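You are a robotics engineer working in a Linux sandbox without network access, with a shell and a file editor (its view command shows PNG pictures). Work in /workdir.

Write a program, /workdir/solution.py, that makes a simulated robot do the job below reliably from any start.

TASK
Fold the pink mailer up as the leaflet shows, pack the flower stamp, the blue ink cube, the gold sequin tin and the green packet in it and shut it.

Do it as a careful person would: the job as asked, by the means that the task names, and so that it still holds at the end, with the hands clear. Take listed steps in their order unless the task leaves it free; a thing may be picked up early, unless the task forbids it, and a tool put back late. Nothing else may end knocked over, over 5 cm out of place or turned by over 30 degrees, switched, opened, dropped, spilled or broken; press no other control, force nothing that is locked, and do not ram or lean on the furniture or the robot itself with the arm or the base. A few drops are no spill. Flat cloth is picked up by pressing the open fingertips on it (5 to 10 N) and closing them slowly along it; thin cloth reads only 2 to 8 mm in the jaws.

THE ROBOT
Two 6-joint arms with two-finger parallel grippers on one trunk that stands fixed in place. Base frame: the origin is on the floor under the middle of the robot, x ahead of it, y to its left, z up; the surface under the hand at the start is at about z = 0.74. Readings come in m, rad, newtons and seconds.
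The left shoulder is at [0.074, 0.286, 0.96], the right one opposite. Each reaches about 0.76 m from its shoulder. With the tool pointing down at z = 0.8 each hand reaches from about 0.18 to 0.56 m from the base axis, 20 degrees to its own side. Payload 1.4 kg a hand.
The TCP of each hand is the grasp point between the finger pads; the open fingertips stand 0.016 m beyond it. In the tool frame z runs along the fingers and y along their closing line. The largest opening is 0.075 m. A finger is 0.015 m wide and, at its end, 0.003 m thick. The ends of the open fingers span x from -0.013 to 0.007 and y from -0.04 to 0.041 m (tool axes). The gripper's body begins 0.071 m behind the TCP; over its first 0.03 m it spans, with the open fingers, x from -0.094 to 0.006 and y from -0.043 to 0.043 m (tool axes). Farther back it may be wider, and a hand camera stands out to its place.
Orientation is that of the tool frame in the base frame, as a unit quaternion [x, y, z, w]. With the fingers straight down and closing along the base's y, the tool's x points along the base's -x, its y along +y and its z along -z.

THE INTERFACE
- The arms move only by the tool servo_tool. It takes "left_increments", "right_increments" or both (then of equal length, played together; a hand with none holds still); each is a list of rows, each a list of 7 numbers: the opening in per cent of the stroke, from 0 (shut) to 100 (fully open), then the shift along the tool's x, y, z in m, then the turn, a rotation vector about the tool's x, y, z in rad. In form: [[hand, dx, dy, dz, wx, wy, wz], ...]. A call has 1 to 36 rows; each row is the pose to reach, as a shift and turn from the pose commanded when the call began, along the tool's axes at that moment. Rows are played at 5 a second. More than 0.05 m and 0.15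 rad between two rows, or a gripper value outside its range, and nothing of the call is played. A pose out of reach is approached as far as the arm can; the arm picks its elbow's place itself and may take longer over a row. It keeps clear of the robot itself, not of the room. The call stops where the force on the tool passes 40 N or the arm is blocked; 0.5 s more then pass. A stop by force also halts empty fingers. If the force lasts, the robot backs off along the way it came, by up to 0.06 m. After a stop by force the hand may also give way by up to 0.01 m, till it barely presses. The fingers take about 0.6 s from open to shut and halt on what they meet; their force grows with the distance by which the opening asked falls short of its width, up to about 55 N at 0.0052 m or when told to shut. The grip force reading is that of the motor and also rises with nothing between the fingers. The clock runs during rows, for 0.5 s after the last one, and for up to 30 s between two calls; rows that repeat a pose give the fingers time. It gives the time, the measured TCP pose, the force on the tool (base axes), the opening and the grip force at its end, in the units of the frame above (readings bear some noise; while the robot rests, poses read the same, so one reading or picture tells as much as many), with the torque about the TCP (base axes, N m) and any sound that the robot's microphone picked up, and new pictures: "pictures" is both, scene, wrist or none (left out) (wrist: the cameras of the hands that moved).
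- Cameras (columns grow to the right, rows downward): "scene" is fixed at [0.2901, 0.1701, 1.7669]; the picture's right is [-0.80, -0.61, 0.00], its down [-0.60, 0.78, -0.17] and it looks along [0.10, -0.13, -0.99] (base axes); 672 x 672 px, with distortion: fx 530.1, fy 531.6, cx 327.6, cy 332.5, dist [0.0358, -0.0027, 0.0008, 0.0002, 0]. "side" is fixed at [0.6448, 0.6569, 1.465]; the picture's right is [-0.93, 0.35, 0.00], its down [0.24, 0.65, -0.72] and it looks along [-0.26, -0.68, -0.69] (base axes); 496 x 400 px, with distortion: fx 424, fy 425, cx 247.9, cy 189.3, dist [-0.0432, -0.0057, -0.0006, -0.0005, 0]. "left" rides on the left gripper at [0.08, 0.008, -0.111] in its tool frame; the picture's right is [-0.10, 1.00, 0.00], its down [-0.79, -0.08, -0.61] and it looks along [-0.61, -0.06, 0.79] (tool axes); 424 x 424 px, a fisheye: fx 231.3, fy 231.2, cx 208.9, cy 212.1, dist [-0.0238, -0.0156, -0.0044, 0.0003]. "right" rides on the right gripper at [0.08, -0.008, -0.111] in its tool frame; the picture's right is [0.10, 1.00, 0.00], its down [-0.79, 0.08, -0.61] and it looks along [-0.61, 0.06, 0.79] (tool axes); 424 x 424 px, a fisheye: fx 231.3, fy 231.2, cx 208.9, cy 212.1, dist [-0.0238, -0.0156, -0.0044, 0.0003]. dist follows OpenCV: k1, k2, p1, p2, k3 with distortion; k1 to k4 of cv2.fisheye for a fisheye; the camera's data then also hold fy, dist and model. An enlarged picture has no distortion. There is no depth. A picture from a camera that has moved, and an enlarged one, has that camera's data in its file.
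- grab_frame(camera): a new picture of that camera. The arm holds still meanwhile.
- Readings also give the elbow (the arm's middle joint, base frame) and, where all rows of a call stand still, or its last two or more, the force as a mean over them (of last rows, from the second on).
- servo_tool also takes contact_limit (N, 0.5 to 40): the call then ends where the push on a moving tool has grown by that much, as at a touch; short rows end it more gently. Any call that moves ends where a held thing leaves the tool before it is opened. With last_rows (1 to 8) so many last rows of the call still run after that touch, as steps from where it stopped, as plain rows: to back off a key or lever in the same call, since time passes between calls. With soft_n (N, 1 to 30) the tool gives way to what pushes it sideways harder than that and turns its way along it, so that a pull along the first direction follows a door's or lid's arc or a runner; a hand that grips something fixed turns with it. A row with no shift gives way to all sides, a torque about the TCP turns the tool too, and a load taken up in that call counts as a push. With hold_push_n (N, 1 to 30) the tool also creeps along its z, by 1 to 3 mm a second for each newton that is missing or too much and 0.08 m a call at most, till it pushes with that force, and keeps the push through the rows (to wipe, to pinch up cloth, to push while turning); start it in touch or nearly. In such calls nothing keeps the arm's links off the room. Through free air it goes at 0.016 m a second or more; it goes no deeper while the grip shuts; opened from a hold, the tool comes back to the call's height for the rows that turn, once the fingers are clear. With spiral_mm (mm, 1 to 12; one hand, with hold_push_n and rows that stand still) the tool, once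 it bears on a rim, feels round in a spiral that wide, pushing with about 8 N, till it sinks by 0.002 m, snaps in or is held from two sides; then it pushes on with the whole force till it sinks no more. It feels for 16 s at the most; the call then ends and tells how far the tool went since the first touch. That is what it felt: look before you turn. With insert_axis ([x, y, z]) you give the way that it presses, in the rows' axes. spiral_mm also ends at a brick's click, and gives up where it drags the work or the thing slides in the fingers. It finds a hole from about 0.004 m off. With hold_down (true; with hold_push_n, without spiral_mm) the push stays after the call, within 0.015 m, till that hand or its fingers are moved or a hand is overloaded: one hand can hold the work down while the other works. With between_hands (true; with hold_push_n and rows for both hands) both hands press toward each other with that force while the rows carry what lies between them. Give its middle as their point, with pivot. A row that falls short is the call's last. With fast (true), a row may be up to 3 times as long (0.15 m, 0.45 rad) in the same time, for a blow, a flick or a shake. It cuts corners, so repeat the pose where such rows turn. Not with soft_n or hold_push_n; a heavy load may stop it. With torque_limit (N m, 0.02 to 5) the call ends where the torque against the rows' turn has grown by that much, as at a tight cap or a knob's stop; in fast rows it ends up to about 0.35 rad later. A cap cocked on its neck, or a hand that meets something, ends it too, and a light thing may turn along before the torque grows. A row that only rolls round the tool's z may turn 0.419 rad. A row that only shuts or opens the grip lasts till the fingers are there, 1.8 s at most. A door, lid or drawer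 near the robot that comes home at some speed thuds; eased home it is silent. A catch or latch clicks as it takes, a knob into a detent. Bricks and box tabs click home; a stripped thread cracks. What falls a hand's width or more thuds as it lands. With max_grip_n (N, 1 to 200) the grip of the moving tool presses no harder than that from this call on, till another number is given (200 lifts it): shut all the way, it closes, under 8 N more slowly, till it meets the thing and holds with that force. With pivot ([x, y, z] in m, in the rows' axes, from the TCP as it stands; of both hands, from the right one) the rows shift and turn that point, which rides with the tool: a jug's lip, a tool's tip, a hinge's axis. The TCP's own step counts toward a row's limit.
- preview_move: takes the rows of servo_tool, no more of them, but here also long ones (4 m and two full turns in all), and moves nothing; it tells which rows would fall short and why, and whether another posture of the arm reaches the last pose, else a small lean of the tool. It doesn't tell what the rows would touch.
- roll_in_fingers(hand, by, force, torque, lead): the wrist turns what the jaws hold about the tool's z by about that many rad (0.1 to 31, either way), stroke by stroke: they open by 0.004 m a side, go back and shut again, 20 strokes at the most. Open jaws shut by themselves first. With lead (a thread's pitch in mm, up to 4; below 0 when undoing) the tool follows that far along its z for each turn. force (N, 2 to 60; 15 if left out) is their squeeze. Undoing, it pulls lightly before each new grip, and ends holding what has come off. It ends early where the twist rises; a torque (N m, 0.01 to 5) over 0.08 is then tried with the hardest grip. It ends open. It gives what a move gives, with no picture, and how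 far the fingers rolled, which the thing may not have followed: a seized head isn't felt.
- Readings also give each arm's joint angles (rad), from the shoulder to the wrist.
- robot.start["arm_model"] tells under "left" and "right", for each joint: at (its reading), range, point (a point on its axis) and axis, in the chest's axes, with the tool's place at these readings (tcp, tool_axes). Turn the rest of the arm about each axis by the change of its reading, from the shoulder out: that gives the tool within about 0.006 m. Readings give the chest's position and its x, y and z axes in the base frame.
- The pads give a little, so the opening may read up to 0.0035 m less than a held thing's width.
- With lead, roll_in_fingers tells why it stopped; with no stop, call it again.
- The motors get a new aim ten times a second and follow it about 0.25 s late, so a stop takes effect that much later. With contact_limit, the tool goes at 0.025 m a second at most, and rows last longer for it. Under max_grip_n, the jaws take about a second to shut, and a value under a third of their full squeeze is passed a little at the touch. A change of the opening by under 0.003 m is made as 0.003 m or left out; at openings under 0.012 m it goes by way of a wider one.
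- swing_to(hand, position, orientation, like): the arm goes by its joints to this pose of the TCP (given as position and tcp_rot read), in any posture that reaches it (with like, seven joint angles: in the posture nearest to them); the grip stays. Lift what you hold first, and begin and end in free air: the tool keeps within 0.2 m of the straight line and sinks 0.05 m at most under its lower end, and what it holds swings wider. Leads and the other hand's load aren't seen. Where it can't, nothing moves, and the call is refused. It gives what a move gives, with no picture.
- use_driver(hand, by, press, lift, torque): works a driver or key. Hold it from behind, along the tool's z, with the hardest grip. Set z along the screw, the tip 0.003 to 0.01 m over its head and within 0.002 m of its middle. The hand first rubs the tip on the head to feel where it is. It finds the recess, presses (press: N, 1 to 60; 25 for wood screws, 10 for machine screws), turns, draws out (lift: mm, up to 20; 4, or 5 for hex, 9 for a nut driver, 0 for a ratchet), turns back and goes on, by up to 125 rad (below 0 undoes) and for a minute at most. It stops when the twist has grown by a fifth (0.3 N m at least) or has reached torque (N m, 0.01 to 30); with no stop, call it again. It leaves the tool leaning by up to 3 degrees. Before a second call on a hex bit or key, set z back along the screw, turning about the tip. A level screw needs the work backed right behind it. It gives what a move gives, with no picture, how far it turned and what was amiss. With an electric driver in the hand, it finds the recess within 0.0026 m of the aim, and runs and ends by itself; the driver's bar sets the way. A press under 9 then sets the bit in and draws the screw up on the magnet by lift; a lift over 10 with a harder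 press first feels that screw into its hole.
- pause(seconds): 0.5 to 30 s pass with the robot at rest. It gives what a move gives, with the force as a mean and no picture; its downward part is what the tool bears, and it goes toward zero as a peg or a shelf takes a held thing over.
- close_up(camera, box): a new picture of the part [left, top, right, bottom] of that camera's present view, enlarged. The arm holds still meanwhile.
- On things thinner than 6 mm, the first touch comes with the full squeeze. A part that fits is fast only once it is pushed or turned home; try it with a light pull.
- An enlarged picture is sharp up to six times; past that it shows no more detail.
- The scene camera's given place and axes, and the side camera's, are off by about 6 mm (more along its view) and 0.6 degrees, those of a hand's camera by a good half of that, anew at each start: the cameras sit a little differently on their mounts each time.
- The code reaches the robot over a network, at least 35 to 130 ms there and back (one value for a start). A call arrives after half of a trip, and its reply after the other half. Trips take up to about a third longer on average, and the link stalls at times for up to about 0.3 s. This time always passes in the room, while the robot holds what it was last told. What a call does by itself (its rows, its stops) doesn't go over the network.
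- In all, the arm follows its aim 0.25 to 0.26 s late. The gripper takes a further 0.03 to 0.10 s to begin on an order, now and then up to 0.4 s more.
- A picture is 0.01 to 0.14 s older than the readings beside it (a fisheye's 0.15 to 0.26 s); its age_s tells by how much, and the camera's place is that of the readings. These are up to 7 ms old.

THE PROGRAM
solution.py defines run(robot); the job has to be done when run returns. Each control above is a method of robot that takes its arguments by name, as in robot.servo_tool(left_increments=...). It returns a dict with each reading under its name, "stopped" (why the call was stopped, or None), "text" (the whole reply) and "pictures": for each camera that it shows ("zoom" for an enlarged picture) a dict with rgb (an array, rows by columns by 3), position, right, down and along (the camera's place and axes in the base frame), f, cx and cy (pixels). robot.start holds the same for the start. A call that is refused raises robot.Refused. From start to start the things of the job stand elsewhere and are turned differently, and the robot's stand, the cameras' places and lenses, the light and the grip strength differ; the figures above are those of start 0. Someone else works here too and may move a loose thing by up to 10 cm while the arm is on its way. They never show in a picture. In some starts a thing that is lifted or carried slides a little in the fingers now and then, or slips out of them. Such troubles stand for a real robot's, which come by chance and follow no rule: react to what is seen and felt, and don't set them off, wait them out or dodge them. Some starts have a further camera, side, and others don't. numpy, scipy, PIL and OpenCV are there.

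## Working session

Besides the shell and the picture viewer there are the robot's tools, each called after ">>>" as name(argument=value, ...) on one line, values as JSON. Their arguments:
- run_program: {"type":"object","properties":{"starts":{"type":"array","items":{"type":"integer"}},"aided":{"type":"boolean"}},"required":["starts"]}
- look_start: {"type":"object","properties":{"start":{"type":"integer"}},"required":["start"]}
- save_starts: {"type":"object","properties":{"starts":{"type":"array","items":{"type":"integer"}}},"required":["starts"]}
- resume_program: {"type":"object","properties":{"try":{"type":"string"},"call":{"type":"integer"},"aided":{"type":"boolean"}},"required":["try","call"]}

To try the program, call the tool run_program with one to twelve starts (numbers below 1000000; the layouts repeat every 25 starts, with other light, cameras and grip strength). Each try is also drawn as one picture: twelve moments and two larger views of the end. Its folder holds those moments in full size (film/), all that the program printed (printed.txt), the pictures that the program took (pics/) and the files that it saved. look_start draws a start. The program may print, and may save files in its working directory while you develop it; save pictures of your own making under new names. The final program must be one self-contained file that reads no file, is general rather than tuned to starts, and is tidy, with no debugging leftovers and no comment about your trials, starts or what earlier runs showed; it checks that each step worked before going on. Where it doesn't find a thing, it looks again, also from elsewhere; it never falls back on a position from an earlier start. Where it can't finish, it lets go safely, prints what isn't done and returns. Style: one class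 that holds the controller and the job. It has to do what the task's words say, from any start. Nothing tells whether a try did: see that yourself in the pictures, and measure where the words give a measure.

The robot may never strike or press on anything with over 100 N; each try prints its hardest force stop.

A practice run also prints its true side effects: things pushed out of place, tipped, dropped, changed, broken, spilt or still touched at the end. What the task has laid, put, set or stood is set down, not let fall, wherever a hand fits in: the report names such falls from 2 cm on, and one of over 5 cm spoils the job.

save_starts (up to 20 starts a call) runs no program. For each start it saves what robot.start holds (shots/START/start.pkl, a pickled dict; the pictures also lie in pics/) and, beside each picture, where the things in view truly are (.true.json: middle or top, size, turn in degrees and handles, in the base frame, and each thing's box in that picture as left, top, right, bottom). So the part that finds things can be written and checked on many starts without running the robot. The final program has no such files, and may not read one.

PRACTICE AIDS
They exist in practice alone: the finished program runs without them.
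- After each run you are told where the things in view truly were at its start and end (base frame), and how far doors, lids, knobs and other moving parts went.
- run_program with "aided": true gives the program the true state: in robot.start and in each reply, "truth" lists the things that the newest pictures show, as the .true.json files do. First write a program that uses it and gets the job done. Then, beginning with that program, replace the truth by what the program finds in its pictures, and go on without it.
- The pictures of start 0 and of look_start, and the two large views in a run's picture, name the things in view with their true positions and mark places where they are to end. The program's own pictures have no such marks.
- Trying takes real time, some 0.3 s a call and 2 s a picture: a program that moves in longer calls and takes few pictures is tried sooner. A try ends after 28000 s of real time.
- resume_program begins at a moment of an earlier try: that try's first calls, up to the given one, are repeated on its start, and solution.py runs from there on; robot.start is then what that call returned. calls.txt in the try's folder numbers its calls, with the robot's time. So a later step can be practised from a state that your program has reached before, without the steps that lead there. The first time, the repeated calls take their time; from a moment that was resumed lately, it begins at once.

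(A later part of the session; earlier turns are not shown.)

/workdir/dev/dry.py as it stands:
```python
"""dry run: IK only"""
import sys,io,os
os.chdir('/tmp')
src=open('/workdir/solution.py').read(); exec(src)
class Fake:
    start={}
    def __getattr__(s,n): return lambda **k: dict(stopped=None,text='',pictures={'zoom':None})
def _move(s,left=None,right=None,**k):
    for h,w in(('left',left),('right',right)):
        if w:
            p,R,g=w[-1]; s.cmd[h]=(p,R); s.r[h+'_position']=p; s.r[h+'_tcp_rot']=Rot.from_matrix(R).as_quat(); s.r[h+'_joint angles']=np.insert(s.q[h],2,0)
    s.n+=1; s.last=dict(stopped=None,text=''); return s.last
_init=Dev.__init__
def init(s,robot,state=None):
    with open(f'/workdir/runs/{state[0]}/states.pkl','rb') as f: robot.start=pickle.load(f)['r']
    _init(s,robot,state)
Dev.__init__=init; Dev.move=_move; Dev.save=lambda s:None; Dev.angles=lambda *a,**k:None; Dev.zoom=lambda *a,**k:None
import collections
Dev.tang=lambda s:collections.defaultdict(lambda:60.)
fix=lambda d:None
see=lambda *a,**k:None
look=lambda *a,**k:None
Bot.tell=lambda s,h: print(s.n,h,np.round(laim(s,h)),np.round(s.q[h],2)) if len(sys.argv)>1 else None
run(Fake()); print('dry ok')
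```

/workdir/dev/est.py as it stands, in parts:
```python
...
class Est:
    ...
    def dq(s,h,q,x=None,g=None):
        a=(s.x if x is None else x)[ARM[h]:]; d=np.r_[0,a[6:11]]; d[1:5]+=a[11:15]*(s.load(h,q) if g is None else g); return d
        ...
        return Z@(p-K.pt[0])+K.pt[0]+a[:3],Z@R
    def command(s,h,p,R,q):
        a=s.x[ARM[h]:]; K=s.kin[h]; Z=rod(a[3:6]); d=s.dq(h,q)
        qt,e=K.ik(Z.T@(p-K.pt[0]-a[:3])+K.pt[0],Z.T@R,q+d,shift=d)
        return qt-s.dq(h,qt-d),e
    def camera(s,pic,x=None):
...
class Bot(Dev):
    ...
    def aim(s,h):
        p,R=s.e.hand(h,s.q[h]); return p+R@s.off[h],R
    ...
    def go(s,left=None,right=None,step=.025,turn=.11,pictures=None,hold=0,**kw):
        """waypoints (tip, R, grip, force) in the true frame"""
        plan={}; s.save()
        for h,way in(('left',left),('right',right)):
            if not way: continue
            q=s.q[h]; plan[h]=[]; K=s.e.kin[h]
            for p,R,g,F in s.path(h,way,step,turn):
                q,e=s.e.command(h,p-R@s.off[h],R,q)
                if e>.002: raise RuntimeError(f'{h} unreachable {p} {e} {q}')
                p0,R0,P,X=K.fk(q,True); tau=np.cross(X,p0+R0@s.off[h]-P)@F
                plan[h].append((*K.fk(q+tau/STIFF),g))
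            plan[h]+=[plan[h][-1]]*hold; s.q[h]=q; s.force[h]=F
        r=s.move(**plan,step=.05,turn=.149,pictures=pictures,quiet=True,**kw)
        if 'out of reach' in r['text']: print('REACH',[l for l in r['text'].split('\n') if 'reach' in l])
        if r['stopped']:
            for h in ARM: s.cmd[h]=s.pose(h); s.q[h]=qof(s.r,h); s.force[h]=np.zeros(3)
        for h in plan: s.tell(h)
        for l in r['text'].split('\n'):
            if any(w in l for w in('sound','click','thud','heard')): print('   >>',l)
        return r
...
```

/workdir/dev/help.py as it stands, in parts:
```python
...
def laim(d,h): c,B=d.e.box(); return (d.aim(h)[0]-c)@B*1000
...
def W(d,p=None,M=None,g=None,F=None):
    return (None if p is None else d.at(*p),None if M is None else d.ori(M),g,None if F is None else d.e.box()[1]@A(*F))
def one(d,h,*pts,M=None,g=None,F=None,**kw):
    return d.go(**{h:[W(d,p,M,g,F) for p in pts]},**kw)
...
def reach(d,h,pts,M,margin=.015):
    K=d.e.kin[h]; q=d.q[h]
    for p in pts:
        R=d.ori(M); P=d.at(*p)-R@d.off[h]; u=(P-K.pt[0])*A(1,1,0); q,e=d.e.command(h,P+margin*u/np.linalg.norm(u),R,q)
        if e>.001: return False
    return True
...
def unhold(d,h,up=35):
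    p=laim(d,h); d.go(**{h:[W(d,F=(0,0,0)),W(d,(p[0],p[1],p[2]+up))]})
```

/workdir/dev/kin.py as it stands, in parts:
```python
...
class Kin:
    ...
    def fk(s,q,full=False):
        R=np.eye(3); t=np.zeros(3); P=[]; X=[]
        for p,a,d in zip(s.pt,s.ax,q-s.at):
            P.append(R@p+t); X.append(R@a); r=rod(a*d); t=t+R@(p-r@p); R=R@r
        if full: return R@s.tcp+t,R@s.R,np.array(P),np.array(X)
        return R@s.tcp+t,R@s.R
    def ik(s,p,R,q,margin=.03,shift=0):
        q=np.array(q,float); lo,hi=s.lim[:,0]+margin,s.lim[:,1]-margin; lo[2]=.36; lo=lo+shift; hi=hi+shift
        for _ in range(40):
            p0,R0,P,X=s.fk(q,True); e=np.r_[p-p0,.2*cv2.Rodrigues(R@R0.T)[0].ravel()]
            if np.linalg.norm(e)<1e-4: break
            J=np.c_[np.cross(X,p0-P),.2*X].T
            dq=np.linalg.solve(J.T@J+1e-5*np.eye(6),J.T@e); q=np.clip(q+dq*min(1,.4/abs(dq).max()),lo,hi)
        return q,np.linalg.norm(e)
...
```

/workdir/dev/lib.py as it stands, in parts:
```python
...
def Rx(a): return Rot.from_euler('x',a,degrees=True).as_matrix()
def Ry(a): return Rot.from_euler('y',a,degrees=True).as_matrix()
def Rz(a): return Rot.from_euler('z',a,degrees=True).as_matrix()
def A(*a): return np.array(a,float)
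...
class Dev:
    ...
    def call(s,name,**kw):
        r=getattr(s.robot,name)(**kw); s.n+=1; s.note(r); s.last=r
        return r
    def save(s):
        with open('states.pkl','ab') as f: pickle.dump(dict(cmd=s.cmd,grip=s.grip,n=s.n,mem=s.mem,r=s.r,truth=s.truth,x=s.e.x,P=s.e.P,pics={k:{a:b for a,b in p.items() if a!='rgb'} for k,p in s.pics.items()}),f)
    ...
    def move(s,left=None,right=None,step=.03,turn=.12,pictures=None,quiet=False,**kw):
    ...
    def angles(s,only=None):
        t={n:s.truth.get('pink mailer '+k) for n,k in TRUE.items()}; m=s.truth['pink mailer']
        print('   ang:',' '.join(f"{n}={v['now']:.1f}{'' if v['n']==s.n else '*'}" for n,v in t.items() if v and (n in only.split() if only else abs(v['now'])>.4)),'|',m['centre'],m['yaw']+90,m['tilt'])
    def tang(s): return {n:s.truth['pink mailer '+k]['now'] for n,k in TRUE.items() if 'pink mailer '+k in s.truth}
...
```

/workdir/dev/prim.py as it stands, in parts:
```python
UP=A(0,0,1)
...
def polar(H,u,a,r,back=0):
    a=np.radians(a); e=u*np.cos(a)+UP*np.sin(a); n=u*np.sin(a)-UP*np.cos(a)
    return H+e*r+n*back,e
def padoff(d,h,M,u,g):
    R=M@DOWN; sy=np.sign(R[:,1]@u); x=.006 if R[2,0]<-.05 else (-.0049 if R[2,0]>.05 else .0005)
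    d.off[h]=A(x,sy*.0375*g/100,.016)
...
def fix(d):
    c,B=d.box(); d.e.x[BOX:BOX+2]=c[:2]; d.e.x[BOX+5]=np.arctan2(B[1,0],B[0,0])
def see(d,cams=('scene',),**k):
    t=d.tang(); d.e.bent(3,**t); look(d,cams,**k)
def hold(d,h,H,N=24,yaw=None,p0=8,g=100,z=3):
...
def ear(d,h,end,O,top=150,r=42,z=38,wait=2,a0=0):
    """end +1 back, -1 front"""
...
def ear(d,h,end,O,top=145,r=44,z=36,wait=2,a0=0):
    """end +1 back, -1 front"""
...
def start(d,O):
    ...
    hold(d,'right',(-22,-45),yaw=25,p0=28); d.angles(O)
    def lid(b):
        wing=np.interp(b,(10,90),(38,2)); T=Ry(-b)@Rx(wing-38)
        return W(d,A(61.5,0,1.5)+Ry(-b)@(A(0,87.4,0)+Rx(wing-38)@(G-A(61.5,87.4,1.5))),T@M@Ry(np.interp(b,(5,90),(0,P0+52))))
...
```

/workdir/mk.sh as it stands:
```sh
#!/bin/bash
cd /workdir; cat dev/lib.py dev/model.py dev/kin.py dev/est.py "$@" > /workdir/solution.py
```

```bash
cd /workdir; grep -v '^#.* r tip' runs/051_start12/printed.txt | head -32 | cut -c1-150
```

```text
#39 t=84.7 l tip=[195.9 142.2  12.2] err=[-0.1 -0.8 -3.5] rot=0.2 F=[-2.7 -0.4  0.2] gap=26.9
#40 t=86.1 l tip=[194.4 109.9  13.6] err=[-1.6 -1.1 -2.1] rot=0.3 F=[ 3.7  0.5 -0.4] gap=26.9
#41 t=89.3 l tip=[194.8 107.8  17.1] err=[-1.2 -1.6 -1.6] rot=0.6 F=[-1.  -0.5  1.2] gap=2.8
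   ang: front=0.9* back=-0.3 lid=0.2 outerL=-0.1 wingL=37.8 outerR=0.0 | [0.4, 0.122, 0.742] 4.0 0
10.8
#45 t=100.9 l tip=[  1.6 111.7 243.6] err=[ 2.9  2.2 -7.9] rot=1.8 F=[ 1.5  1.2 -1.2] gap=2.8
   ang: front=70.6 back=4.0 lid=-1.2 outerL=-0.0* wingL=43.4 outerR=0.4 | [0.359, 0.118, 0.8] 5.0 71
#46 t=103.1 l tip=[137.9 109.9 159.6] err=[-1.9  0.4 -1.8] rot=0.6 F=[-1.7 -0.  -1.6] gap=2.8
#48 t=107.6 l tip=[192.6 109.3  30.2] err=[-1.3 -0.2 -0.2] rot=0.3 F=[-1.3 -0.6  0.2] gap=2.8
   ang: front=32.9 back=1.3 lid=2.2 outerL=-0.0* wingL=37.6 outerR=1.6 | [0.402, 0.121, 0.745] 6.0 2
   posture right 0
   ang: front=32.9 back=5.2 lid=-0.3 outerL=-0.0* wingL=39.8 outerR=0.8 | [0.403, 0.121, 0.741] 6.0 0
#52 t=115.0 l tip=[ 85.1 124.1 123.1] err=[  3.4   8.9 -11.4] rot=2.6 F=[ 3.7  1.8 -6.2] gap=2.8
   ang: front=32.9 back=74.7 lid=5.7 outerL=-0.0* wingL=12.3 outerR=0.8 | [0.405, 0.12, 0.742] 4.0 0
   ang: front=32.8* back=68.4* lid=7.3 outerL=-0.0* wingL=15.0 outerR=0.6 | [0.391, 0.113, 0.749] 1.0 4
   posture right 0
#59 t=127.5 l tip=[-28.  126.   95.1] err=[ 4.7 10.7 -2.5] rot=3.5 F=[-0.5  6.8  3.6] gap=2.8
   ang: front=32.8* back=68.4* lid=9.3* outerL=0.6 wingL=9.0 outerR=1.0 | [0.386, 0.115, 0.743] 3.0 1
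#60 t=130.5 l tip=[ 76.2 116.1 128.6] err=[-5.6  0.9 -5.9] rot=1.3 F=[-1.9 -0.6 -2.1] gap=2.8
   ang: front=32.8* back=68.4* lid=4.4 outerL=0.6* wingL=12.3 outerR=-1.4 | [0.386, 0.115, 0.747] 2.0 2
#61 t=131.9 l tip=[ 79.2 115.7 130.3] err=[-2.5  0.5 -4.2] rot=0.9 F=[-0.9 -0.5 -1. ] gap=37.8
#62 t=133.1 l tip=[ 81.6 169.9 170.9] err=[-0.2 -0.3 -3.6] rot=0.5 F=[-1.9 -0.2  0.2] gap=37.8
   ang: front=32.8* back=68.4* lid=1.6* outerL=0.6* wingL=20.3 outerR=-0.1 | [0.386, 0.115, 0.742] 2.0 0
#64 t=137.3 l tip=[-40.8 169.8 135.3] err=[-0.8 -0.2 -4.7] rot=0.1 F=[0.6 0.4 0.8] gap=40.9
   look [(442, 309), (384, 334), (460, 315)] [0.3861 0.1153 0.74  ] 1.88
   posture right 0
#68 t=144.1 l tip=[-126.9   63.5   20.1] err=[-0.1 -1.5 -2.1] rot=0.3 F=[-0.4 -0.5  1.1] gap=40.9
#69 t=145.2 l tip=[-112.2   65.2   18. ] err=[-1.4  0.1 -4.1] rot=0.4 F=[-0.7  0.3  1.2] gap=40.9
#70 t=149.2 l tip=[-45.7  65.9  31.6] err=[-20.2   0.9  -7.6] rot=4.5 F=[-4.7  1.5  4.1] gap=40.9
   ang: front=116.6 back=55.6 lid=0.9* outerL=0.0 wingL=20.3* outerR=0.1 | [0.386, 0.115, 0.741] 2.0 0
#71 t=150.4 l tip=[-8.7 61.9 44.9] err=[16.8 -3.1  5.7] rot=2.9 F=[-5.2  0.8  0.8] gap=40.9
#72 t=151.6 l tip=[-20.   63.5  39.9] err=[ 5.5 -1.5  0.7] rot=1.3 F=[-0.5 -0.3  2.5] gap=40.9
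```

```bash
cd /workdir; python3 - <<'EOF'
s=open('dev/prim.py').read()
i=s.index("    def lid(b):\n        wing=np.interp(b,(10,90)")
new='''    def lid(b,F=0):
        wing=np.interp(b,(10,90),(38,2)); T=Ry(-b)@Rx(wing-38)
        return W(d,A(61.5,0,3)+Ry(-b)@(A(0,87.4,0)+Rx(wing-38)@(G-A(61.5,87.4,1.5))),T@M@Ry(np.interp(b,(5,90),(0,P0+52))),None,Ry(-b)@UP*F)
    d.go(left=[lid(b,b/70) for b in range(10,91,10)],step=.02,pictures='wrist'); d.angles(O)
    d.go(left=[lid(b) for b in (80,70,60,50,42)],step=.02,pictures='wrist'); d.angles(O)
    unhold(d,'right',60); d.go(right=[W(d,(-20,-150,90),Rz(60)@Ry(-30)),W(d,(0,-205,60),Rz(90)@Ry(-30))],pictures='both'); d.angles(O)
    fix(d); hold(d,'right',(0,-212),yaw=90,p0=30,N=27)
    d.go(left=[lid(b,b/70) for b in (50,60,70,80,90,100,110,120,130,134)],step=.02,pictures='both',hold=1); d.angles(O)
    d.go(left=[lid(b) for b in range(130,69,-10)],step=.02,pictures='wrist'); d.angles(O)
    d.go(left=[W(d,g=50)],hold=2,max_grip_n=200); p=laim(d,h)
    d.go(left=[W(d,p+A(0,55,40))],pictures='both'); d.angles(O)
def front(d,O):
    h='left'; M=Rx(-33)@Ry(-18)@Rz(-90); H=A(-61.5,48,1.5)
    unhold(d,'right',90)
    d.go(left=[W(d,(-60,150,140),M,40)],right=[W(d,(10,-100,110),Rz(90)@Ry(-42),10)],pictures='both')
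    fix(d); see(d,('left','right','scene'))
    hold(d,'right',(14,-42),yaw=90,p0=42,N=27,g=10)
    padoff(d,h,M,-X,40); a0=d.tang()['front']; E,_=polar(H,-X,a0,62.8,1.5); T=E+A(3,0,-12)
    one(d,h,T-X*22+UP*30,T-X*16,M=M,g=40); one(d,h,T,step=.006)
    def w(a,F=1): return W(d,polar(H,-X,a,np.interp(a,(20,70),(56,54)),1.5)[0]+UP*3,F=Ry(a)@UP*F*np.interp(a,(20,60,135),(0,2,3.5)))
    d.go(left=[w(a) for a in np.linspace(a0-5,90,8)],step=.01,pictures='wrist'); d.angles(O)
    d.go(left=[w(a) for a in np.linspace(90,138,7)[1:]],step=.01,pictures='wrist',hold=1); d.angles(O)
    d.go(left=[w(a,0) for a in np.linspace(130,62,8)]+[W(d,polar(H,-X,60,80,14)[0]+UP*10)],step=.015,pictures='wrist',hold=1); d.angles(O)
    unhold(d,'right',90)
    d.go(left=[W(d,(-60,190,130))],right=[W(d,(0,-205,90))],pictures='both'); fix(d); d.angles(O)
def ears(d,O):
    see(d,('left','right','scene'))
    hold(d,'right',(0,-212),yaw=90,p0=30,N=27); h='left'
    d.go(left=[W(d,(20,200,130),Rz(-90)@Ry(-38))])
    ear(d,h,1,O,wait=0); ear(d,h,-1,O,wait=0)
    unhold(d,'right',90)
    d.go(left=[W(d,(-20,150,120)),W(d,(0,205,60),Rz(-90)@Ry(-30),100)],right=[W(d,(20,-210,110))],pictures='both'); d.angles(O)
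    fix(d); see(d,('left','right','scene'))
    hold(d,'left',(0,212),yaw=-90,p0=30,N=27)
    h='right'
    ear(d,h,1,O,wait=0); ear(d,h,-1,O,a0=25,wait=0)
    unhold(d,'left',90); d.go(left=[W(d,(0,212,110))],right=[W(d,(-20,-150,130))],pictures='both'); d.angles(O)
'''
open('dev/prim.py','w').write(s[:i]+new)
EOF
cat > dev/e34.py <<'EOF'
def run(robot):
    d=Bot(robot,('032_start12',38)); O='front back lid wingL outerL outerR'
    start(d,O); front(d,O); ears(d,'front back wingL fearL bearL fearR bearR'); d.save()
EOF
./mk.sh dev/help.py dev/prim.py dev/e34.py;  python3 dev/dry.py | tail -3
```

```text
   posture right 0
   posture left 0
dry ok
```

>>> resume_program(try="032_start12", call=38, aided=true)

```text
start 12: the program crashed; ended at 137 s after 24 calls; force stops 0; side effects: swap box left dust is still touched; swap box right inner is still touched; picture: runs/052_start12/film.png
truly, at the start (base frame, m): pink mailer middle [0.445, 0.045, 0.741], turned -89.0 degrees; flower stamp middle [0.395, -0.292, 0.757], turned -95.0 degrees; pink mailer inside top [0.449, 0.045, 0.743], turned -89.0 degrees; blue ink cube middle [0.467, -0.305, 0.757], turned -109.0 degrees; gold sequin tin middle [0.54, -0.319, 0.757], turned -101.0 degrees; green packet middle [0.611, -0.332, 0.757], turned -97.0 degrees; pink mailer front wall middle [0.353, 0.043, 0.741], turned to 0.0 degrees (shut 90.0, open 0.0); pink mailer right front ear middle [0.357, -0.08, 0.741], turned to -0.0 degrees (shut 90.0, open 0.0); pink mailer left front ear middle [0.351, 0.165, 0.741], turned to -0.0 degrees (shut 90.0, open 0.0); pink mailer right outer wall middle [0.449, -0.085, 0.741], turned to 0.0 degrees (shut 90.0, open 0.0); pink mailer left outer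 wall middle [0.442, 0.175, 0.741], turned to 0.0 degrees (shut 90.0, open 0.0); swap goods board middle [0.503, -0.312, 0.744], turned -101.0 degrees; pink mailer right inner wall middle [0.45, -0.154, 0.741], turned to 0.0 degrees (shut 90.0, open 0.0); pink mailer right wall top middle [0.449, -0.12, 0.741], turned to 0.0 degrees (shut 90.0, open 0.0); pink mailer left wall top middle [0.441, 0.21, 0.741], turned to 0.0 degrees (shut 90.0, open 0.0); pink mailer left inner wall middle [0.441, 0.244, 0.741], turned to 0.0 degrees (shut 90.0, open 0.0)
truly, at the end (base frame, m): pink mailer middle [0.407, 0.117, 0.742], turned -85.0 degrees; flower stamp middle [0.395, -0.292, 0.757], turned -95.0 degrees; pink mailer inside top [0.411, 0.118, 0.743], turned -85.0 degrees; blue ink cube middle [0.467, -0.305, 0.757], turned -109.0 degrees; gold sequin tin middle [0.54, -0.319, 0.757], turned -101.0 degrees; green packet middle [0.611, -0.332, 0.757], turned -97.0 degrees; pink mailer right inner wall middle [0.426, -0.081, 0.741], turned to 0.3 degrees (shut 90.0, open 0.0); pink mailer left lid wing middle [0.509, 0.237, 0.855], turned to 16.1 degrees (shut 90.0, open 0.0); pink mailer right wall top middle [0.423, -0.047, 0.741], turned to -0.3 degrees (shut 90.0, open 0.0); pink mailer right outer wall middle [0.419, -0.012, 0.742], turned to -0.1 degrees (shut 90.0, open 0.0); pink mailer left back ear middle [0.471, 0.246, 0.768], turned to -0.3 degrees (shut 90.0, open 0.0); pink mailer right back ear middle [0.494, 0.003, 0.768], turned to 0.8 degrees (shut 90.0, open 0.0); pink mailer right front ear middle [0.332, -0.013, 0.758], turned to 0.9 degrees (shut 90.0, open 0.0); pink mailer lid middle [0.524, 0.129, 0.851], turned to 1.0 degrees (shut 90.0,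 open 0.0); pink mailer tuck flap middle [0.564, 0.132, 0.929], turned to 0.1 degrees (shut 90.0, open 0.0); pink mailer back wall middle [0.483, 0.125, 0.77], turned to 62.2 degrees (shut 90.0, open 0.0)
truly, parts that move: pink mailer front wall turns from 90 (shut) to 0 (open) degrees: 0 at the start, 0 to 70.2 on the way, 32.5 at the end; pink mailer right front ear turns from 90 (shut) to 0 (open) degrees: -0 at the start, -0 to 0.9 on the way, 0.9 at the end; pink mailer left front ear turns from 90 (shut) to 0 (open) degrees: -0 at the start, -0.1 to -0 on the way, 0 at the end; pink mailer right outer wall turns from 90 (shut) to 0 (open) degrees: 0 at the start, -0.3 to 3.3 on the way, -0.1 at the end; pink mailer left outer wall turns from 90 (shut) to 0 (open) degrees: 0 at the start, -0.1 to 0.4 on the way, 0 at the end; pink mailer right inner wall turns from 90 (shut) to 0 (open) degrees: 0 at the start, 0 to 0.3 on the way, 0.3 at the end; pink mailer right wall top turns from 90 (shut) to 0 (open) degrees: 0 at the start, -0.3 to 0.1 on the way, -0.3 at the end; pink mailer left wall top turns from 90 (shut) to 0 (open) degrees: 0 at the start, 0 to 0 on the way, 0 at the end
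2 lid=-0.5 outerL=-0.0* wingL=39.6 outerR=0.8 | [0.403, 0.12, 0.741] 6.0 0
#52 t=115.5 l tip=[ 62.6 126.4 128.1] err=[ 2.1 11.  -9.4] rot=2.9 F=[ 4.8  1.8 -5.8] gap=2.8
   ang: front=32.6 back=86.6 lid=3.1 outerL=0.4 wingL=8.7 outerR=1.6 | [0.405, 0.119, 0.744] 4.0 2
#53 t=118.3 l tip=[150.8 115.1  93.9] err=[-3.1  2.  -7.5] rot=1.7 F=[ 0.3  0.5 -1.9] gap=2.8
   ang: front=32.6 back=41.4 lid=0.3 outerL=0.4* wingL=27.5 outerR=0.8 | [0.405, 0.12, 0.741] 4.0 0
#54 t=120.3 r tip=[-22.8 -46.6  60.3] err=[-0.8 -1.6 -2.7] rot=0.3 F=[-0.5  0.7 -1.3] gap=75.0
#55 t=123.2 r tip=[   0.9 -205.3   59.2] err=[ 0.9 -0.3 -0.8] rot=0.2 F=[-2.1 -0.3 -0.2] gap=75.0
   ang: front=32.5* back=41.1 lid=0.3 outerL=0.4* wingL=26.8 outerR=0.5 | [0.408, 0.117, 0.742] 5.0 0
   posture right 0
#56 t=124.4 r tip=[   0.3 -213.8   10.3] err=[ 0.3 -1.8 -0.7] rot=0.2 F=[-1.3  0.4  0.2] gap=75.0
#57 t=126.0 r tip=[  -1.8 -213.1    0.4] err=[-1.8 -1.1 -2.6] rot=0.2 F=[ 2.8 -2.4 15.5] gap=74.8
#58 t=126.9 r tip=[  -5.8 -214.6   -2.3] err=[-5.8 -2.6 -5.3] rot=0.7 F=[ 2.8 -1.6 21.8] gap=74.8
#59 t=127.8 r tip=[  -6.6 -215.    -3. ] err=[-6.6 -3.  -6. ] rot=1.2 F=[ 0.1 -1.3 24.7] gap=74.5
#60 t=132.6 l tip=[-32.3 124.6  94.8] err=[ 0.3  9.2 -4.2] rot=3.0 F=[ 3.1  1.4 -0. ] gap=2.8
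   ang: front=32.5* back=41.6* lid=0.3* outerL=0.0 wingL=8.6 outerR=3.3 | [0.406, 0.117, 0.747] 6.0 3
#61 t=136.0 l tip=[ 98.8 119.8 124.5] err=[-3.7  4.9 -6.7] rot=2.5 F=[-2.3  1.2  0.3] gap=2.8
   ang: front=32.5* back=41.6* lid=3.1 outerL=0.0 wingL=13.1 outerR=2.0 | [0.407, 0.117, 0.746] 5.0 2
#62 t=137.4 l tip=[101.  115.9 126.9] err=[-1.5  1.  -4.3] rot=0.7 F=[ 0.3  1.  -0. ] gap=37.8
Traceback (most recent call last):
  File "solution.py", line 670, in run
    start(d,O); front(d,O); ears(d,'front back wingL fearL bearL fearR bearR'); d.save()
    ~~~~~^^^^^
  File "solution.py", line 641, in start
    d.go(left=[W(d,p+A(0,55,40))],pictures='both'); d.angles(O)
    ~~~~^^^^^^^^^^^^^^^^^^^^^^^^^^^^^^^^^^^^^^^^^^
  File "solution.py", line 363, in go
    if e>.002: raise RuntimeError(f'{h} unreachable {p} {e} {q}')
               ^^^^^^^^^^^^^^^^^^^^^^^^^^^^^^^^^^^^^^^^^^^^^^^^^^
RuntimeError: left unreachable [0.4953 0.2952 0.9112] 0.02015006036509415 [-0.2204  0.8819  0.9016  1.5057  0.7502 -1.3844]
```

```bash
cd /workdir; grep -v '^#.* r tip' $(ls -d runs/* | tail -1)/printed.txt | sed -n 10,62p | cut -c1-150
```

```text
   ang: front=32.6 back=1.1 lid=1.9 outerL=-0.0* wingL=37.8 outerR=1.3 | [0.402, 0.12, 0.745] 6.0 2
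   posture right 0
   ang: front=32.6 back=5.2 lid=-0.5 outerL=-0.0* wingL=39.6 outerR=0.8 | [0.403, 0.12, 0.741] 6.0 0
#52 t=115.5 l tip=[ 62.6 126.4 128.1] err=[ 2.1 11.  -9.4] rot=2.9 F=[ 4.8  1.8 -5.8] gap=2.8
   ang: front=32.6 back=86.6 lid=3.1 outerL=0.4 wingL=8.7 outerR=1.6 | [0.405, 0.119, 0.744] 4.0 2
#53 t=118.3 l tip=[150.8 115.1  93.9] err=[-3.1  2.  -7.5] rot=1.7 F=[ 0.3  0.5 -1.9] gap=2.8
   ang: front=32.6 back=41.4 lid=0.3 outerL=0.4* wingL=27.5 outerR=0.8 | [0.405, 0.12, 0.741] 4.0 0
   ang: front=32.5* back=41.1 lid=0.3 outerL=0.4* wingL=26.8 outerR=0.5 | [0.408, 0.117, 0.742] 5.0 0
   posture right 0
#60 t=132.6 l tip=[-32.3 124.6  94.8] err=[ 0.3  9.2 -4.2] rot=3.0 F=[ 3.1  1.4 -0. ] gap=2.8
   ang: front=32.5* back=41.6* lid=0.3* outerL=0.0 wingL=8.6 outerR=3.3 | [0.406, 0.117, 0.747] 6.0 3
#61 t=136.0 l tip=[ 98.8 119.8 124.5] err=[-3.7  4.9 -6.7] rot=2.5 F=[-2.3  1.2  0.3] gap=2.8
   ang: front=32.5* back=41.6* lid=3.1 outerL=0.0 wingL=13.1 outerR=2.0 | [0.407, 0.117, 0.746] 5.0 2
#62 t=137.4 l tip=[101.  115.9 126.9] err=[-1.5  1.  -4.3] rot=0.7 F=[ 0.3  1.  -0. ] gap=37.8
Traceback (most recent call last):
  File "solution.py", line 670, in run
    start(d,O); front(d,O); ears(d,'front back wingL fearL bearL fearR bearR'); d.save()
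    ~~~~~^^^^^
  File "solution.py", line 641, in start
    d.go(left=[W(d,p+A(0,55,40))],pictures='both'); d.angles(O)
    ~~~~^^^^^^^^^^^^^^^^^^^^^^^^^^^^^^^^^^^^^^^^^^
  File "solution.py", line 363, in go
    if e>.002: raise RuntimeError(f'{h} unreachable {p} {e} {q}')
               ^^^^^^^^^^^^^^^^^^^^^^^^^^^^^^^^^^^^^^^^^^^^^^^^^^
RuntimeError: left unreachable [0.4953 0.2952 0.9112] 0.02015006036509415 [-0.2204  0.8819  0.9016  1.5057  0.7502 -1.3844]
```

```bash
cd /workdir; python3 - <<'EOF'
s=open('dev/kin.py').read()
old=s[s.index("    def ik(s"):s.index("def qof")]
new='''    def ik(s,p,R,q,margin=.03,shift=0,off=np.zeros(3)):
        """p is the place of the point off; the turn gives way first"""
        q=np.array(q,float); lo,hi=s.lim[:,0]+margin,s.lim[:,1]-margin; lo[2]=.36; lo=lo+shift; hi=hi+shift
        for w in(.2,.015):
            for _ in range(25):
                p0,R0,P,X=s.fk(q,True); p0=p0+R0@off; e=np.r_[p-p0,w*cv2.Rodrigues(R@R0.T)[0].ravel()]
                if np.linalg.norm(e)<1e-4: return q,0.,0.
                J=np.c_[np.cross(X,p0-P),w*X].T; free=np.ones(6,bool)
                for k in range(3):
                    Jf=J*free; dq=np.linalg.solve(Jf.T@Jf+w*w*2.5e-4*np.eye(6),Jf.T@e); stuck=((q<=lo)&(dq<0))|((q>=hi)&(dq>0))
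                    if not (stuck&free).any(): break
                    free&=~stuck
                q=np.clip(q+dq*min(1,.3/(abs(dq).max()+1e-12)),lo,hi)
                if abs(dq).max()<1e-3: break
        return q,np.linalg.norm(e[:3]),np.degrees(np.linalg.norm(e[3:])/w)
'''
open('dev/kin.py','w').write(s.replace(old,new))
s=open('dev/est.py').read()
s=s.replace("def command(s,h,p,R,q):","def command(s,h,p,R,q,off=np.zeros(3)):").replace("qt,e=K.ik(Z.T@(p-K.pt[0]-a[:3])+K.pt[0],Z.T@R,q+d,shift=d)\n        return qt-s.dq(h,qt-d),e","qt,e,f=K.ik(Z.T@(p-K.pt[0]-a[:3])+K.pt[0],Z.T@R,q+d,shift=d,off=off)\n        return qt-s.dq(h,qt-d),e,f")
s=s.replace("q,e=s.e.command(h,p-R@s.off[h],R,q)\n                if e>.002: raise RuntimeError(f'{h} unreachable {p} {e} {q}')","q,e,f=s.e.command(h,p,R,q,s.off[h]); worst=max(worst,f)\n                if e>.003 or f>25: raise RuntimeError(f'{h} unreachable {p} {e} {f} {q}')")
s=s.replace("plan={}; s.save()","plan={}; s.save(); worst=0").replace("        r=s.move(**plan,step=.05","        if worst>1: print('   gave way',round(worst,1))\n        r=s.move(**plan,step=.05")
open('dev/est.py','w').write(s)
s=open('dev/help.py').read()
s=s.replace("q,e=d.e.command(h,P+margin*u/np.linalg.norm(u),R,q)\n        if e>.001: return False","q,e,f=d.e.command(h,P+margin*u/np.linalg.norm(u),R,q)\n        if e>.001 or f>.5: return False")
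open('dev/help.py','w').write(s)
EOF
cat > dev/e35.py <<'EOF'
def run(robot):
    d=Bot(robot,('052_start12',62)); O='front back lid wingL outerL outerR'
    p,R=d.aim('left'); d.go(left=[(p-R[:,2]*.05,)],pictures='both'); d.angles(O)
    front(d,O); ears(d,'front back wingL fearL bearL fearR bearR'); d.save()
EOF
./mk.sh dev/help.py dev/prim.py dev/e35.py;  python3 dev/dry.py | tail -8
```

```text
   posture right 0
   posture right 0
   posture left 0
dry ok
```

>>> resume_program(try="052_start12", call=62, aided=true)

```text
start 12: the program crashed; ended at 181 s after 25 calls; force stops 0; side effects: swap box left back ear is still touched; swap box right inner is still touched; picture: runs/053_start12/film.png
truly, at the start (base frame, m): pink mailer middle [0.445, 0.045, 0.741], turned -89.0 degrees; flower stamp middle [0.395, -0.292, 0.757], turned -95.0 degrees; pink mailer inside top [0.449, 0.045, 0.743], turned -89.0 degrees; blue ink cube middle [0.467, -0.305, 0.757], turned -109.0 degrees; gold sequin tin middle [0.54, -0.319, 0.757], turned -101.0 degrees; green packet middle [0.611, -0.332, 0.757], turned -97.0 degrees; pink mailer front wall middle [0.353, 0.043, 0.741], turned to 0.0 degrees (shut 90.0, open 0.0); pink mailer right front ear middle [0.357, -0.08, 0.741], turned to -0.0 degrees (shut 90.0, open 0.0); pink mailer left front ear middle [0.351, 0.165, 0.741], turned to -0.0 degrees (shut 90.0, open 0.0); pink mailer right outer wall middle [0.449, -0.085, 0.741], turned to 0.0 degrees (shut 90.0, open 0.0); pink mailer left outer wall middle [0.442, 0.175, 0.741], turned to 0.0 degrees (shut 90.0, open 0.0); swap goods board middle [0.503, -0.312, 0.744], turned -101.0 degrees; pink mailer right inner wall middle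 [0.45, -0.154, 0.741], turned to 0.0 degrees (shut 90.0, open 0.0); pink mailer right wall top middle [0.449, -0.12, 0.741], turned to 0.0 degrees (shut 90.0, open 0.0); pink mailer left wall top middle [0.441, 0.21, 0.741], turned to 0.0 degrees (shut 90.0, open 0.0); pink mailer left inner wall middle [0.441, 0.244, 0.741], turned to 0.0 degrees (shut 90.0, open 0.0)
truly, at the end (base frame, m): pink mailer middle [0.408, 0.119, 0.742], turned -85.0 degrees; flower stamp middle [0.395, -0.292, 0.757], turned -95.0 degrees; pink mailer inside top [0.412, 0.119, 0.743], turned -85.0 degrees; blue ink cube middle [0.467, -0.305, 0.757], turned -109.0 degrees; gold sequin tin middle [0.54, -0.319, 0.757], turned -101.0 degrees; green packet middle [0.611, -0.332, 0.757], turned -97.0 degrees; pink mailer right inner wall middle [0.426, -0.079, 0.741], turned to 0.4 degrees (shut 90.0, open 0.0); pink mailer left back ear middle [0.463, 0.198, 0.777], turned to 140.0 degrees (shut 90.0, open 0.0); pink mailer right wall top middle [0.423, -0.045, 0.741], turned to -0.3 degrees (shut 90.0, open 0.0); pink mailer back wall middle [0.485, 0.126, 0.769], turned to 58.4 degrees (shut 90.0, open 0.0); pink mailer right outer wall middle [0.419, -0.011, 0.742], turned to -0.1 degrees (shut 90.0, open 0.0); pink mailer left outer wall middle [0.396, 0.248, 0.742], turned to 0.8 degrees (shut 90.0, open 0.0); pink mailer front wall middle [0.335, 0.112, 0.771], turned to 68.7 degrees (shut 90.0, open 0.0); pink mailer right front ear middle [0.346, -0.01, 0.769], turned to -1.2 degrees (shut 90.0, open 0.0); pink mailer right back ear middle [0.495, 0.004, 0.768], turned to 0.7 degrees (shut 90.0, open 0.0); pink mailer left wall top middle [0.392, 0.283, 0.742], turned to 0.0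 degrees (shut 90.0, open 0.0)
truly, parts that move: pink mailer front wall turns from 90 (shut) to 0 (open) degrees: 0 at the start, 0 to 135.8 on the way, 68.7 at the end; pink mailer right front ear turns from 90 (shut) to 0 (open) degrees: -0 at the start, -2.1 to 0.9 on the way, -1.2 at the end; pink mailer left front ear turns from 90 (shut) to 0 (open) degrees: -0 at the start, -2.1 to -0 on the way, -1.2 at the end; pink mailer right outer wall turns from 90 (shut) to 0 (open) degrees: 0 at the start, -3.3 to 3.3 on the way, -0.1 at the end; pink mailer left outer wall turns from 90 (shut) to 0 (open) degrees: 0 at the start, -0.1 to 0.9 on the way, 0.8 at the end; pink mailer right inner wall turns from 90 (shut) to 0 (open) degrees: 0 at the start, 0 to 1.3 on the way, 0.4 at the end; pink mailer right wall top turns from 90 (shut) to 0 (open) degrees: 0 at the start, -0.3 to 1.1 on the way, -0.3 at the end; pink mailer left wall top turns from 90 (shut) to 0 (open) degrees: 0 at the start, 0 to 0 on the way, 0 at the end
 [0.407, 0.119, 0.741] 5.0 0
   look [(434, 311), (429, 345), (447, 376)] [0.4077 0.1184 0.74  ] 5.02
   posture right 0
#76 t=164.1 r tip=[   0.3 -211.7   10.8] err=[ 0.3  0.3 -0.2] rot=0.5 F=[-2.1 -0.8  0. ] gap=75.0
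#77 t=165.7 r tip=[  -1.5 -213.1    0.5] err=[-1.5 -1.1 -2.5] rot=0.2 F=[ 0.1 -2.4 15.9] gap=74.8
#78 t=166.7 r tip=[  -4.9 -214.8   -2. ] err=[-4.9 -2.8 -5. ] rot=0.7 F=[ 1.6 -1.4 25.3] gap=74.8
#79 t=168.1 l tip=[ 16.  200.6 128.3] err=[-4.   0.6 -1.7] rot=0.2 F=[-1.3 -0.5 -0.4] gap=28.8
#80 t=169.1 l tip=[ 74.4 198.7 108.8] err=[-2.6 -0.1 -1.2] rot=0.3 F=[-2.1 -1.5  0.5] gap=44.5
#81 t=170.7 l tip=[ 75.2 137.1  24.3] err=[-0.4 -1.7 -1.7] rot=0.2 F=[0.4 0.4 0.9] gap=44.5
STOPPED stopped in row 4 (left hand): the held thing left the tool; the commanded pose is now the 
#83 t=173.9 l tip=[ 67.4 137.1  27.2] err=[ 2.3 -1.7  1.2] rot=0.7 F=[1.4 0.4 2.8] gap=7.3
   ang: front=68.8* back=61.4* fearL=-1.2* bearL=-0.1 wingL=-14.9 fearR=-1.2 bearR=0.8 | [0.407, 0.119, 0.742] 5.0 0
STOPPED stopped in row 4 (left hand): the held thing left the tool; the commanded pose is now the 
#85 t=178.8 l tip=[20.4 93.7 26.8] err=[1.3 1.3 0.8] rot=0.8 F=[0.7 1.7 1.3] gap=16.8
   ang: front=68.8* back=79.2 fearL=-1.2 bearL=83.5 wingL=-3.4 fearR=-1.2* bearR=0.8* | [0.408, 0.119, 0.742] 5.0 0
#86 t=180.9 l tip=[38.9 48.7 24.5] err=[-2.   2.9 -1.5] rot=0.9 F=[-0.7  0.6  0.8] gap=28.6
   ang: front=68.7 back=58.4 fearL=-1.2* bearL=140.0 wingL=-3.4* fearR=-1.2 bearR=0.7 | [0.408, 0.119, 0.742] 5.0 0
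Traceback (most recent call last):
  File "solution.py", line 679, in run
    front(d,O); ears(d,'front back wingL fearL bearL fearR bearR'); d.save()
                ~~~~^^^^^^^^^^^^^^^^^^^^^^^^^^^^^^^^^^^^^^^^^^^^^^
  File "solution.py", line 668, in ears
    ear(d,h,1,O,wait=0); ear(d,h,-1,O,wait=0)
    ~~~^^^^^^^^^^^^^^^^
  File "solution.py", line 579, in ear
    d.call('pause',seconds=wait)
    ~~~~~~^^^^^^^^^^^^^^^^^^^^^^
  File "solution.py", line 41, in call
    r=getattr(s.robot,name)(**kw); s.n+=1; s.note(r); s.last=r
Refused: 0 is not a number from 0.5 to 30
```

```bash
cd /workdir; cat $(ls -d runs/* | tail -1)/printed.txt | sed -n 1,52p | cut -c1-150
```

```text
#63 t=138.4 l tip=[103.7 152.4 159.4] err=[-0.6 -1.4 -3.1] rot=0.3 F=[-2.6 -0.6 -0.6] gap=37.8
   ang: front=32.5* back=62.2* lid=1.0 outerL=0.0* wingL=16.8 outerR=-0.0 | [0.407, 0.117, 0.742] 5.0 0
#64 t=140.8 r tip=[  -0.7 -210.4   88. ] err=[-0.7  1.6 -5. ] rot=0.3 F=[ 2.2  1.6 -0.5] gap=75.0
#65 t=143.3 l tip=[-63.2 151.5 134.9] err=[-3.2  1.5 -5.1] rot=0.1 F=[ 1.2  0.2 -0. ] gap=31.6
#65 t=143.3 r tip=[  9.8 -99.1 106.4] err=[-0.2  0.9 -3.6] rot=0.4 F=[-1.9 -0.8 -0.1] gap=7.6
   look [(418, 343), (385, 341), (456, 335)] [0.4071 0.1179 0.74  ] 5.07
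   posture right 0
#66 t=145.1 r tip=[ 13.7 -42.6  11.1] err=[-0.3 -0.6  0.1] rot=0.2 F=[-2.3 -1.2  1.1] gap=7.6
#67 t=146.8 r tip=[ 10.6 -44.   -0.4] err=[-3.3 -2.  -3.4] rot=0.2 F=[ 0.2 -5.6 18.6] gap=7.6
#68 t=147.8 r tip=[  7.8 -46.3  -3.6] err=[-6.2 -4.3 -6.6] rot=1.1 F=[ 0.1 -4.5 26.6] gap=7.6
#69 t=149.9 l tip=[-128.    46.5   18.8] err=[ 0.2 -1.5 -3.2] rot=0.4 F=[0.2 0.8 1.8] gap=31.6
#70 t=151.1 l tip=[-113.3   47.2   19.2] err=[-1.1 -0.9 -2.8] rot=0.4 F=[-0.8  0.2  0.3] gap=31.6
#71 t=153.3 l tip=[-64.3  47.7  55.9] err=[-1.3 -0.3 -2.6] rot=0.3 F=[-4.8  1.  -0.8] gap=29.1
   ang: front=86.7 back=61.7 lid=1.0 outerL=0.0 wingL=16.8* outerR=0.1 | [0.407, 0.118, 0.741] 5.0 0
#72 t=155.3 l tip=[-22.9  46.4  39.6] err=[-0.5 -1.6 -2.2] rot=0.3 F=[-5.   0.6  4. ] gap=29.1
   ang: front=135.8 back=61.7 lid=1.0* outerL=0.0 wingL=16.8* outerR=0.0 | [0.407, 0.118, 0.741] 5.0 0
#73 t=158.3 l tip=[-113.8   46.2   70.8] err=[-0.1 -1.8 -3. ] rot=0.3 F=[ 0.3 -0.   0.8] gap=28.8
   ang: front=68.9 back=61.7 lid=1.0 outerL=0.0* wingL=16.8* outerR=0.0 | [0.407, 0.118, 0.741] 5.0 0
#74 t=160.5 r tip=[ 13.2 -39.7  88.3] err=[-0.8  2.3 -4.7] rot=0.6 F=[-0.3  0.5 -1.1] gap=7.6
#75 t=162.4 l tip=[-61.7 190.5 129.1] err=[-1.7  0.5 -0.9] rot=0.3 F=[-1.5 -0.8 -0.9] gap=28.8
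#75 t=162.4 r tip=[  -0.4 -204.8   86.3] err=[-0.4  0.2 -3.7] rot=0.4 F=[ 2.5  0.5 -1.1] gap=7.6
   ang: front=68.8* back=61.4* lid=1.0* outerL=0.0 wingL=16.8* outerR=0.0 | [0.407, 0.119, 0.741] 5.0 0
   look [(434, 311), (429, 345), (447, 376)] [0.4077 0.1184 0.74  ] 5.02
   posture right 0
#76 t=164.1 r tip=[   0.3 -211.7   10.8] err=[ 0.3  0.3 -0.2] rot=0.5 F=[-2.1 -0.8  0. ] gap=75.0
#77 t=165.7 r tip=[  -1.5 -213.1    0.5] err=[-1.5 -1.1 -2.5] rot=0.2 F=[ 0.1 -2.4 15.9] gap=74.8
#78 t=166.7 r tip=[  -4.9 -214.8   -2. ] err=[-4.9 -2.8 -5. ] rot=0.7 F=[ 1.6 -1.4 25.3] gap=74.8
#79 t=168.1 l tip=[ 16.  200.6 128.3] err=[-4.   0.6 -1.7] rot=0.2 F=[-1.3 -0.5 -0.4] gap=28.8
#80 t=169.1 l tip=[ 74.4 198.7 108.8] err=[-2.6 -0.1 -1.2] rot=0.3 F=[-2.1 -1.5  0.5] gap=44.5
#81 t=170.7 l tip=[ 75.2 137.1  24.3] err=[-0.4 -1.7 -1.7] rot=0.2 F=[0.4 0.4 0.9] gap=44.5
STOPPED stopped in row 4 (left hand): the held thing left the tool; the commanded pose is now the 
#83 t=173.9 l tip=[ 67.4 137.1  27.2] err=[ 2.3 -1.7  1.2] rot=0.7 F=[1.4 0.4 2.8] gap=7.3
   ang: front=68.8* back=61.4* fearL=-1.2* bearL=-0.1 wingL=-14.9 fearR=-1.2 bearR=0.8 | [0.407, 0.119, 0.742] 5.0 0
STOPPED stopped in row 4 (left hand): the held thing left the tool; the commanded pose is now the 
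#85 t=178.8 l tip=[20.4 93.7 26.8] err=[1.3 1.3 0.8] rot=0.8 F=[0.7 1.7 1.3] gap=16.8
   ang: front=68.8* back=79.2 fearL=-1.2 bearL=83.5 wingL=-3.4 fearR=-1.2* bearR=0.8* | [0.408, 0.119, 0.742] 5.0 0
#86 t=180.9 l tip=[38.9 48.7 24.5] err=[-2.   2.9 -1.5] rot=0.9 F=[-0.7  0.6  0.8] gap=28.6
   ang: front=68.7 back=58.4 fearL=-1.2* bearL=140.0 wingL=-3.4* fearR=-1.2 bearR=0.7 | [0.408, 0.119, 0.742] 5.0 0
Traceback (most recent call last):
  File "solution.py", line 679, in run
    front(d,O); ears(d,'front back wingL fearL bearL fearR bearR'); d.save()
                ~~~~^^^^^^^^^^^^^^^^^^^^^^^^^^^^^^^^^^^^^^^^^^^^^^
  File "solution.py", line 668, in ears
    ear(d,h,1,O,wait=0); ear(d,h,-1,O,wait=0)
    ~~~^^^^^^^^^^^^^^^^
  File "solution.py", line 579, in ear
    d.call('pause',seconds=wait)
    ~~~~~~^^^^^^^^^^^^^^^^^^^^^^
```

```bash
cd /workdir; cat > dev/e36.py <<'EOF'
def run(robot):
    d=Bot(robot,('053_start12',72)); O='front'; H=A(-61.5,48,1.5)
    def w(a,F=1): return W(d,polar(H,-X,a,np.interp(a,(20,70),(56,54)),1.5)[0]+UP*3,F=Ry(a)@UP*F*np.interp(a,(20,60,135),(0,2,3.5)))
    def back(n):
        d.go(left=[w(a,0) for a in np.linspace(130,55,n)],step=.03,turn=.14,pictures='wrist',hold=1); d.angles(O)
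    d.call('pause',seconds=12); back(14)
    d.go(left=[w(a) for a in np.linspace(70,152,9)],step=.015,pictures='wrist',hold=1); d.angles(O); back(14)
    d.go(left=[w(a) for a in np.linspace(70,165,9)],step=.015,pictures='wrist',hold=1); d.angles(O); back(14)
    d.go(left=[w(a) for a in np.linspace(70,165,9)],step=.015,pictures='wrist',hold=1); d.angles(O); d.call('pause',seconds=5); back(14)
EOF
./mk.sh dev/help.py dev/prim.py dev/e36.py;  python3 dev/dry.py | tail -8
```

```text
dry ok
```

>>> resume_program(try="053_start12", call=72, aided=true)

```text
start 12: the program ran to its end; ended at 196 s after 9 calls; force stops 2, the hardest at 49 N; side effects: swap box is still touched; swap box front is still touched; picture: runs/054_start12/film.png
truly, at the start (base frame, m): pink mailer middle [0.445, 0.045, 0.741], turned -89.0 degrees; flower stamp middle [0.395, -0.292, 0.757], turned -95.0 degrees; pink mailer inside top [0.449, 0.045, 0.743], turned -89.0 degrees; blue ink cube middle [0.467, -0.305, 0.757], turned -109.0 degrees; gold sequin tin middle [0.54, -0.319, 0.757], turned -101.0 degrees; green packet middle [0.611, -0.332, 0.757], turned -97.0 degrees; pink mailer front wall middle [0.353, 0.043, 0.741], turned to 0.0 degrees (shut 90.0, open 0.0); pink mailer right front ear middle [0.357, -0.08, 0.741], turned to -0.0 degrees (shut 90.0, open 0.0); pink mailer left front ear middle [0.351, 0.165, 0.741], turned to -0.0 degrees (shut 90.0, open 0.0); pink mailer right outer wall middle [0.449, -0.085, 0.741], turned to 0.0 degrees (shut 90.0, open 0.0); pink mailer left outer wall middle [0.442, 0.175, 0.741], turned to 0.0 degrees (shut 90.0, open 0.0); swap goods board middle [0.503, -0.312, 0.744], turned -101.0 degrees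; pink mailer right inner wall middle [0.45, -0.154, 0.741], turned to 0.0 degrees (shut 90.0, open 0.0); pink mailer right wall top middle [0.449, -0.12, 0.741], turned to 0.0 degrees (shut 90.0, open 0.0); pink mailer left wall top middle [0.441, 0.21, 0.741], turned to 0.0 degrees (shut 90.0, open 0.0); pink mailer left inner wall middle [0.441, 0.244, 0.741], turned to 0.0 degrees (shut 90.0, open 0.0)
truly, at the end (base frame, m): pink mailer middle [0.417, 0.119, 0.742], turned -87.0 degrees; flower stamp middle [0.395, -0.292, 0.757], turned -95.0 degrees; pink mailer inside top [0.421, 0.119, 0.743], turned -87.0 degrees; blue ink cube middle [0.467, -0.305, 0.757], turned -109.0 degrees; gold sequin tin middle [0.54, -0.319, 0.757], turned -101.0 degrees; green packet middle [0.611, -0.332, 0.757], turned -97.0 degrees; pink mailer front wall middle [0.348, 0.115, 0.772], turned to 76.0 degrees (shut 90.0, open 0.0); pink mailer left front ear middle [0.332, 0.234, 0.769], turned to -22.7 degrees (shut 90.0, open 0.0); pink mailer back wall middle [0.495, 0.123, 0.769], turned to 59.1 degrees (shut 90.0, open 0.0); pink mailer right outer wall middle [0.424, -0.011, 0.742], turned to 0.0 degrees (shut 90.0, open 0.0); pink mailer right back ear middle [0.5, 0.0, 0.768], turned to 0.7 degrees (shut 90.0, open 0.0); pink mailer right front ear middle [0.344, -0.006, 0.769], turned to -24.0 degrees (shut 90.0, open 0.0); pink mailer right wall top middle [0.426, -0.046, 0.742], turned to -0.3 degrees (shut 90.0, open 0.0); pink mailer left outer wall middle [0.41, 0.248, 0.742], turned to 0.1 degrees (shut 90.0, open 0.0); pink mailer lid middle [0.541, 0.125, 0.847], turned to 0.7 degrees (shut 90.0, open 0.0); pink mailer right inner wall middle [0.428, -0.08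, 0.742], turned to 0.3 degrees (shut 90.0, open 0.0)
truly, parts that move: pink mailer front wall turns from 90 (shut) to 0 (open) degrees: 0 at the start, 0 to 153.1 on the way, 76 at the end; pink mailer right front ear turns from 90 (shut) to 0 (open) degrees: -0 at the start, -50.6 to 0.9 on the way, -24 at the end; pink mailer left front ear turns from 90 (shut) to 0 (open) degrees: -0 at the start, -50.6 to -0 on the way, -22.7 at the end; pink mailer right outer wall turns from 90 (shut) to 0 (open) degrees: 0 at the start, -0.1 to 0.1 on the way, 0 at the end; pink mailer left outer wall turns from 90 (shut) to 0 (open) degrees: 0 at the start, 0 to 0.1 on the way, 0.1 at the end; pink mailer right inner wall turns from 90 (shut) to 0 (open) degrees: 0 at the start, 0 to 0.3 on the way, 0.3 at the end; pink mailer right wall top turns from 90 (shut) to 0 (open) degrees: 0 at the start, -0.3 to 0 on the way, -0.3 at the end; pink mailer left wall top turns from 90 (shut) to 0 (open) degrees: 0 at the start, 0 to 0 on the way, 0 at the end
#74 t=171.5 l tip=[-95.2  48.4  46.1] err=[-1.2  0.4 -2.3] rot=0.3 F=[ 1.  -0.3  0.6] gap=28.8
   ang: front=79.2 | [0.407, 0.118, 0.741] 5.0 0
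#75 t=174.1 l tip=[-11.5  45.7  33.3] err=[ 3.  -2.3  2.1] rot=1.3 F=[-4.   4.2 16.1] gap=28.8
   ang: front=148.1 | [0.407, 0.118, 0.741] 5.0 0
#76 t=177.7 l tip=[-93.3  47.5  44.9] err=[ 0.7 -0.5 -3.5] rot=0.2 F=[0.4 1.  0.6] gap=28.8
   ang: front=80.5 | [0.407, 0.118, 0.741] 5.0 0
STOPPED stopped in row 10 (left hand): the force on the tool passed its limit at 49 N (the reading
#77 t=180.2 l tip=[-11.1  44.3  30.7] err=[ 0.8 -0.3  0.6] rot=0.1 F=[-3.9  2.6  8.8] gap=28.8
   ang: front=150.8 | [0.409, 0.117, 0.741] 6.0 0
#78 t=183.8 l tip=[-94.1  49.4  46. ] err=[-0.   1.4 -2.4] rot=0.6 F=[1.4 0.7 1.2] gap=28.8
   ang: front=79.7 | [0.409, 0.117, 0.741] 6.0 0
STOPPED stopped in row 10 (left hand): the force on the tool passed its limit at 42 N (the reading
#79 t=186.4 l tip=[-7.3 44.  28.4] err=[ 0.6 -0.3  0.4] rot=0.1 F=[-0.7  0.6  5.3] gap=28.6
   ang: front=153.1 | [0.412, 0.117, 0.741] 5.0 0
#81 t=195.5 l tip=[-88.6  48.8  49.5] err=[5.5 0.8 1.1] rot=1.5 F=[0.8 0.2 1.2] gap=28.8
   ang: front=76.0 | [0.417, 0.119, 0.742] 3.0 0
```

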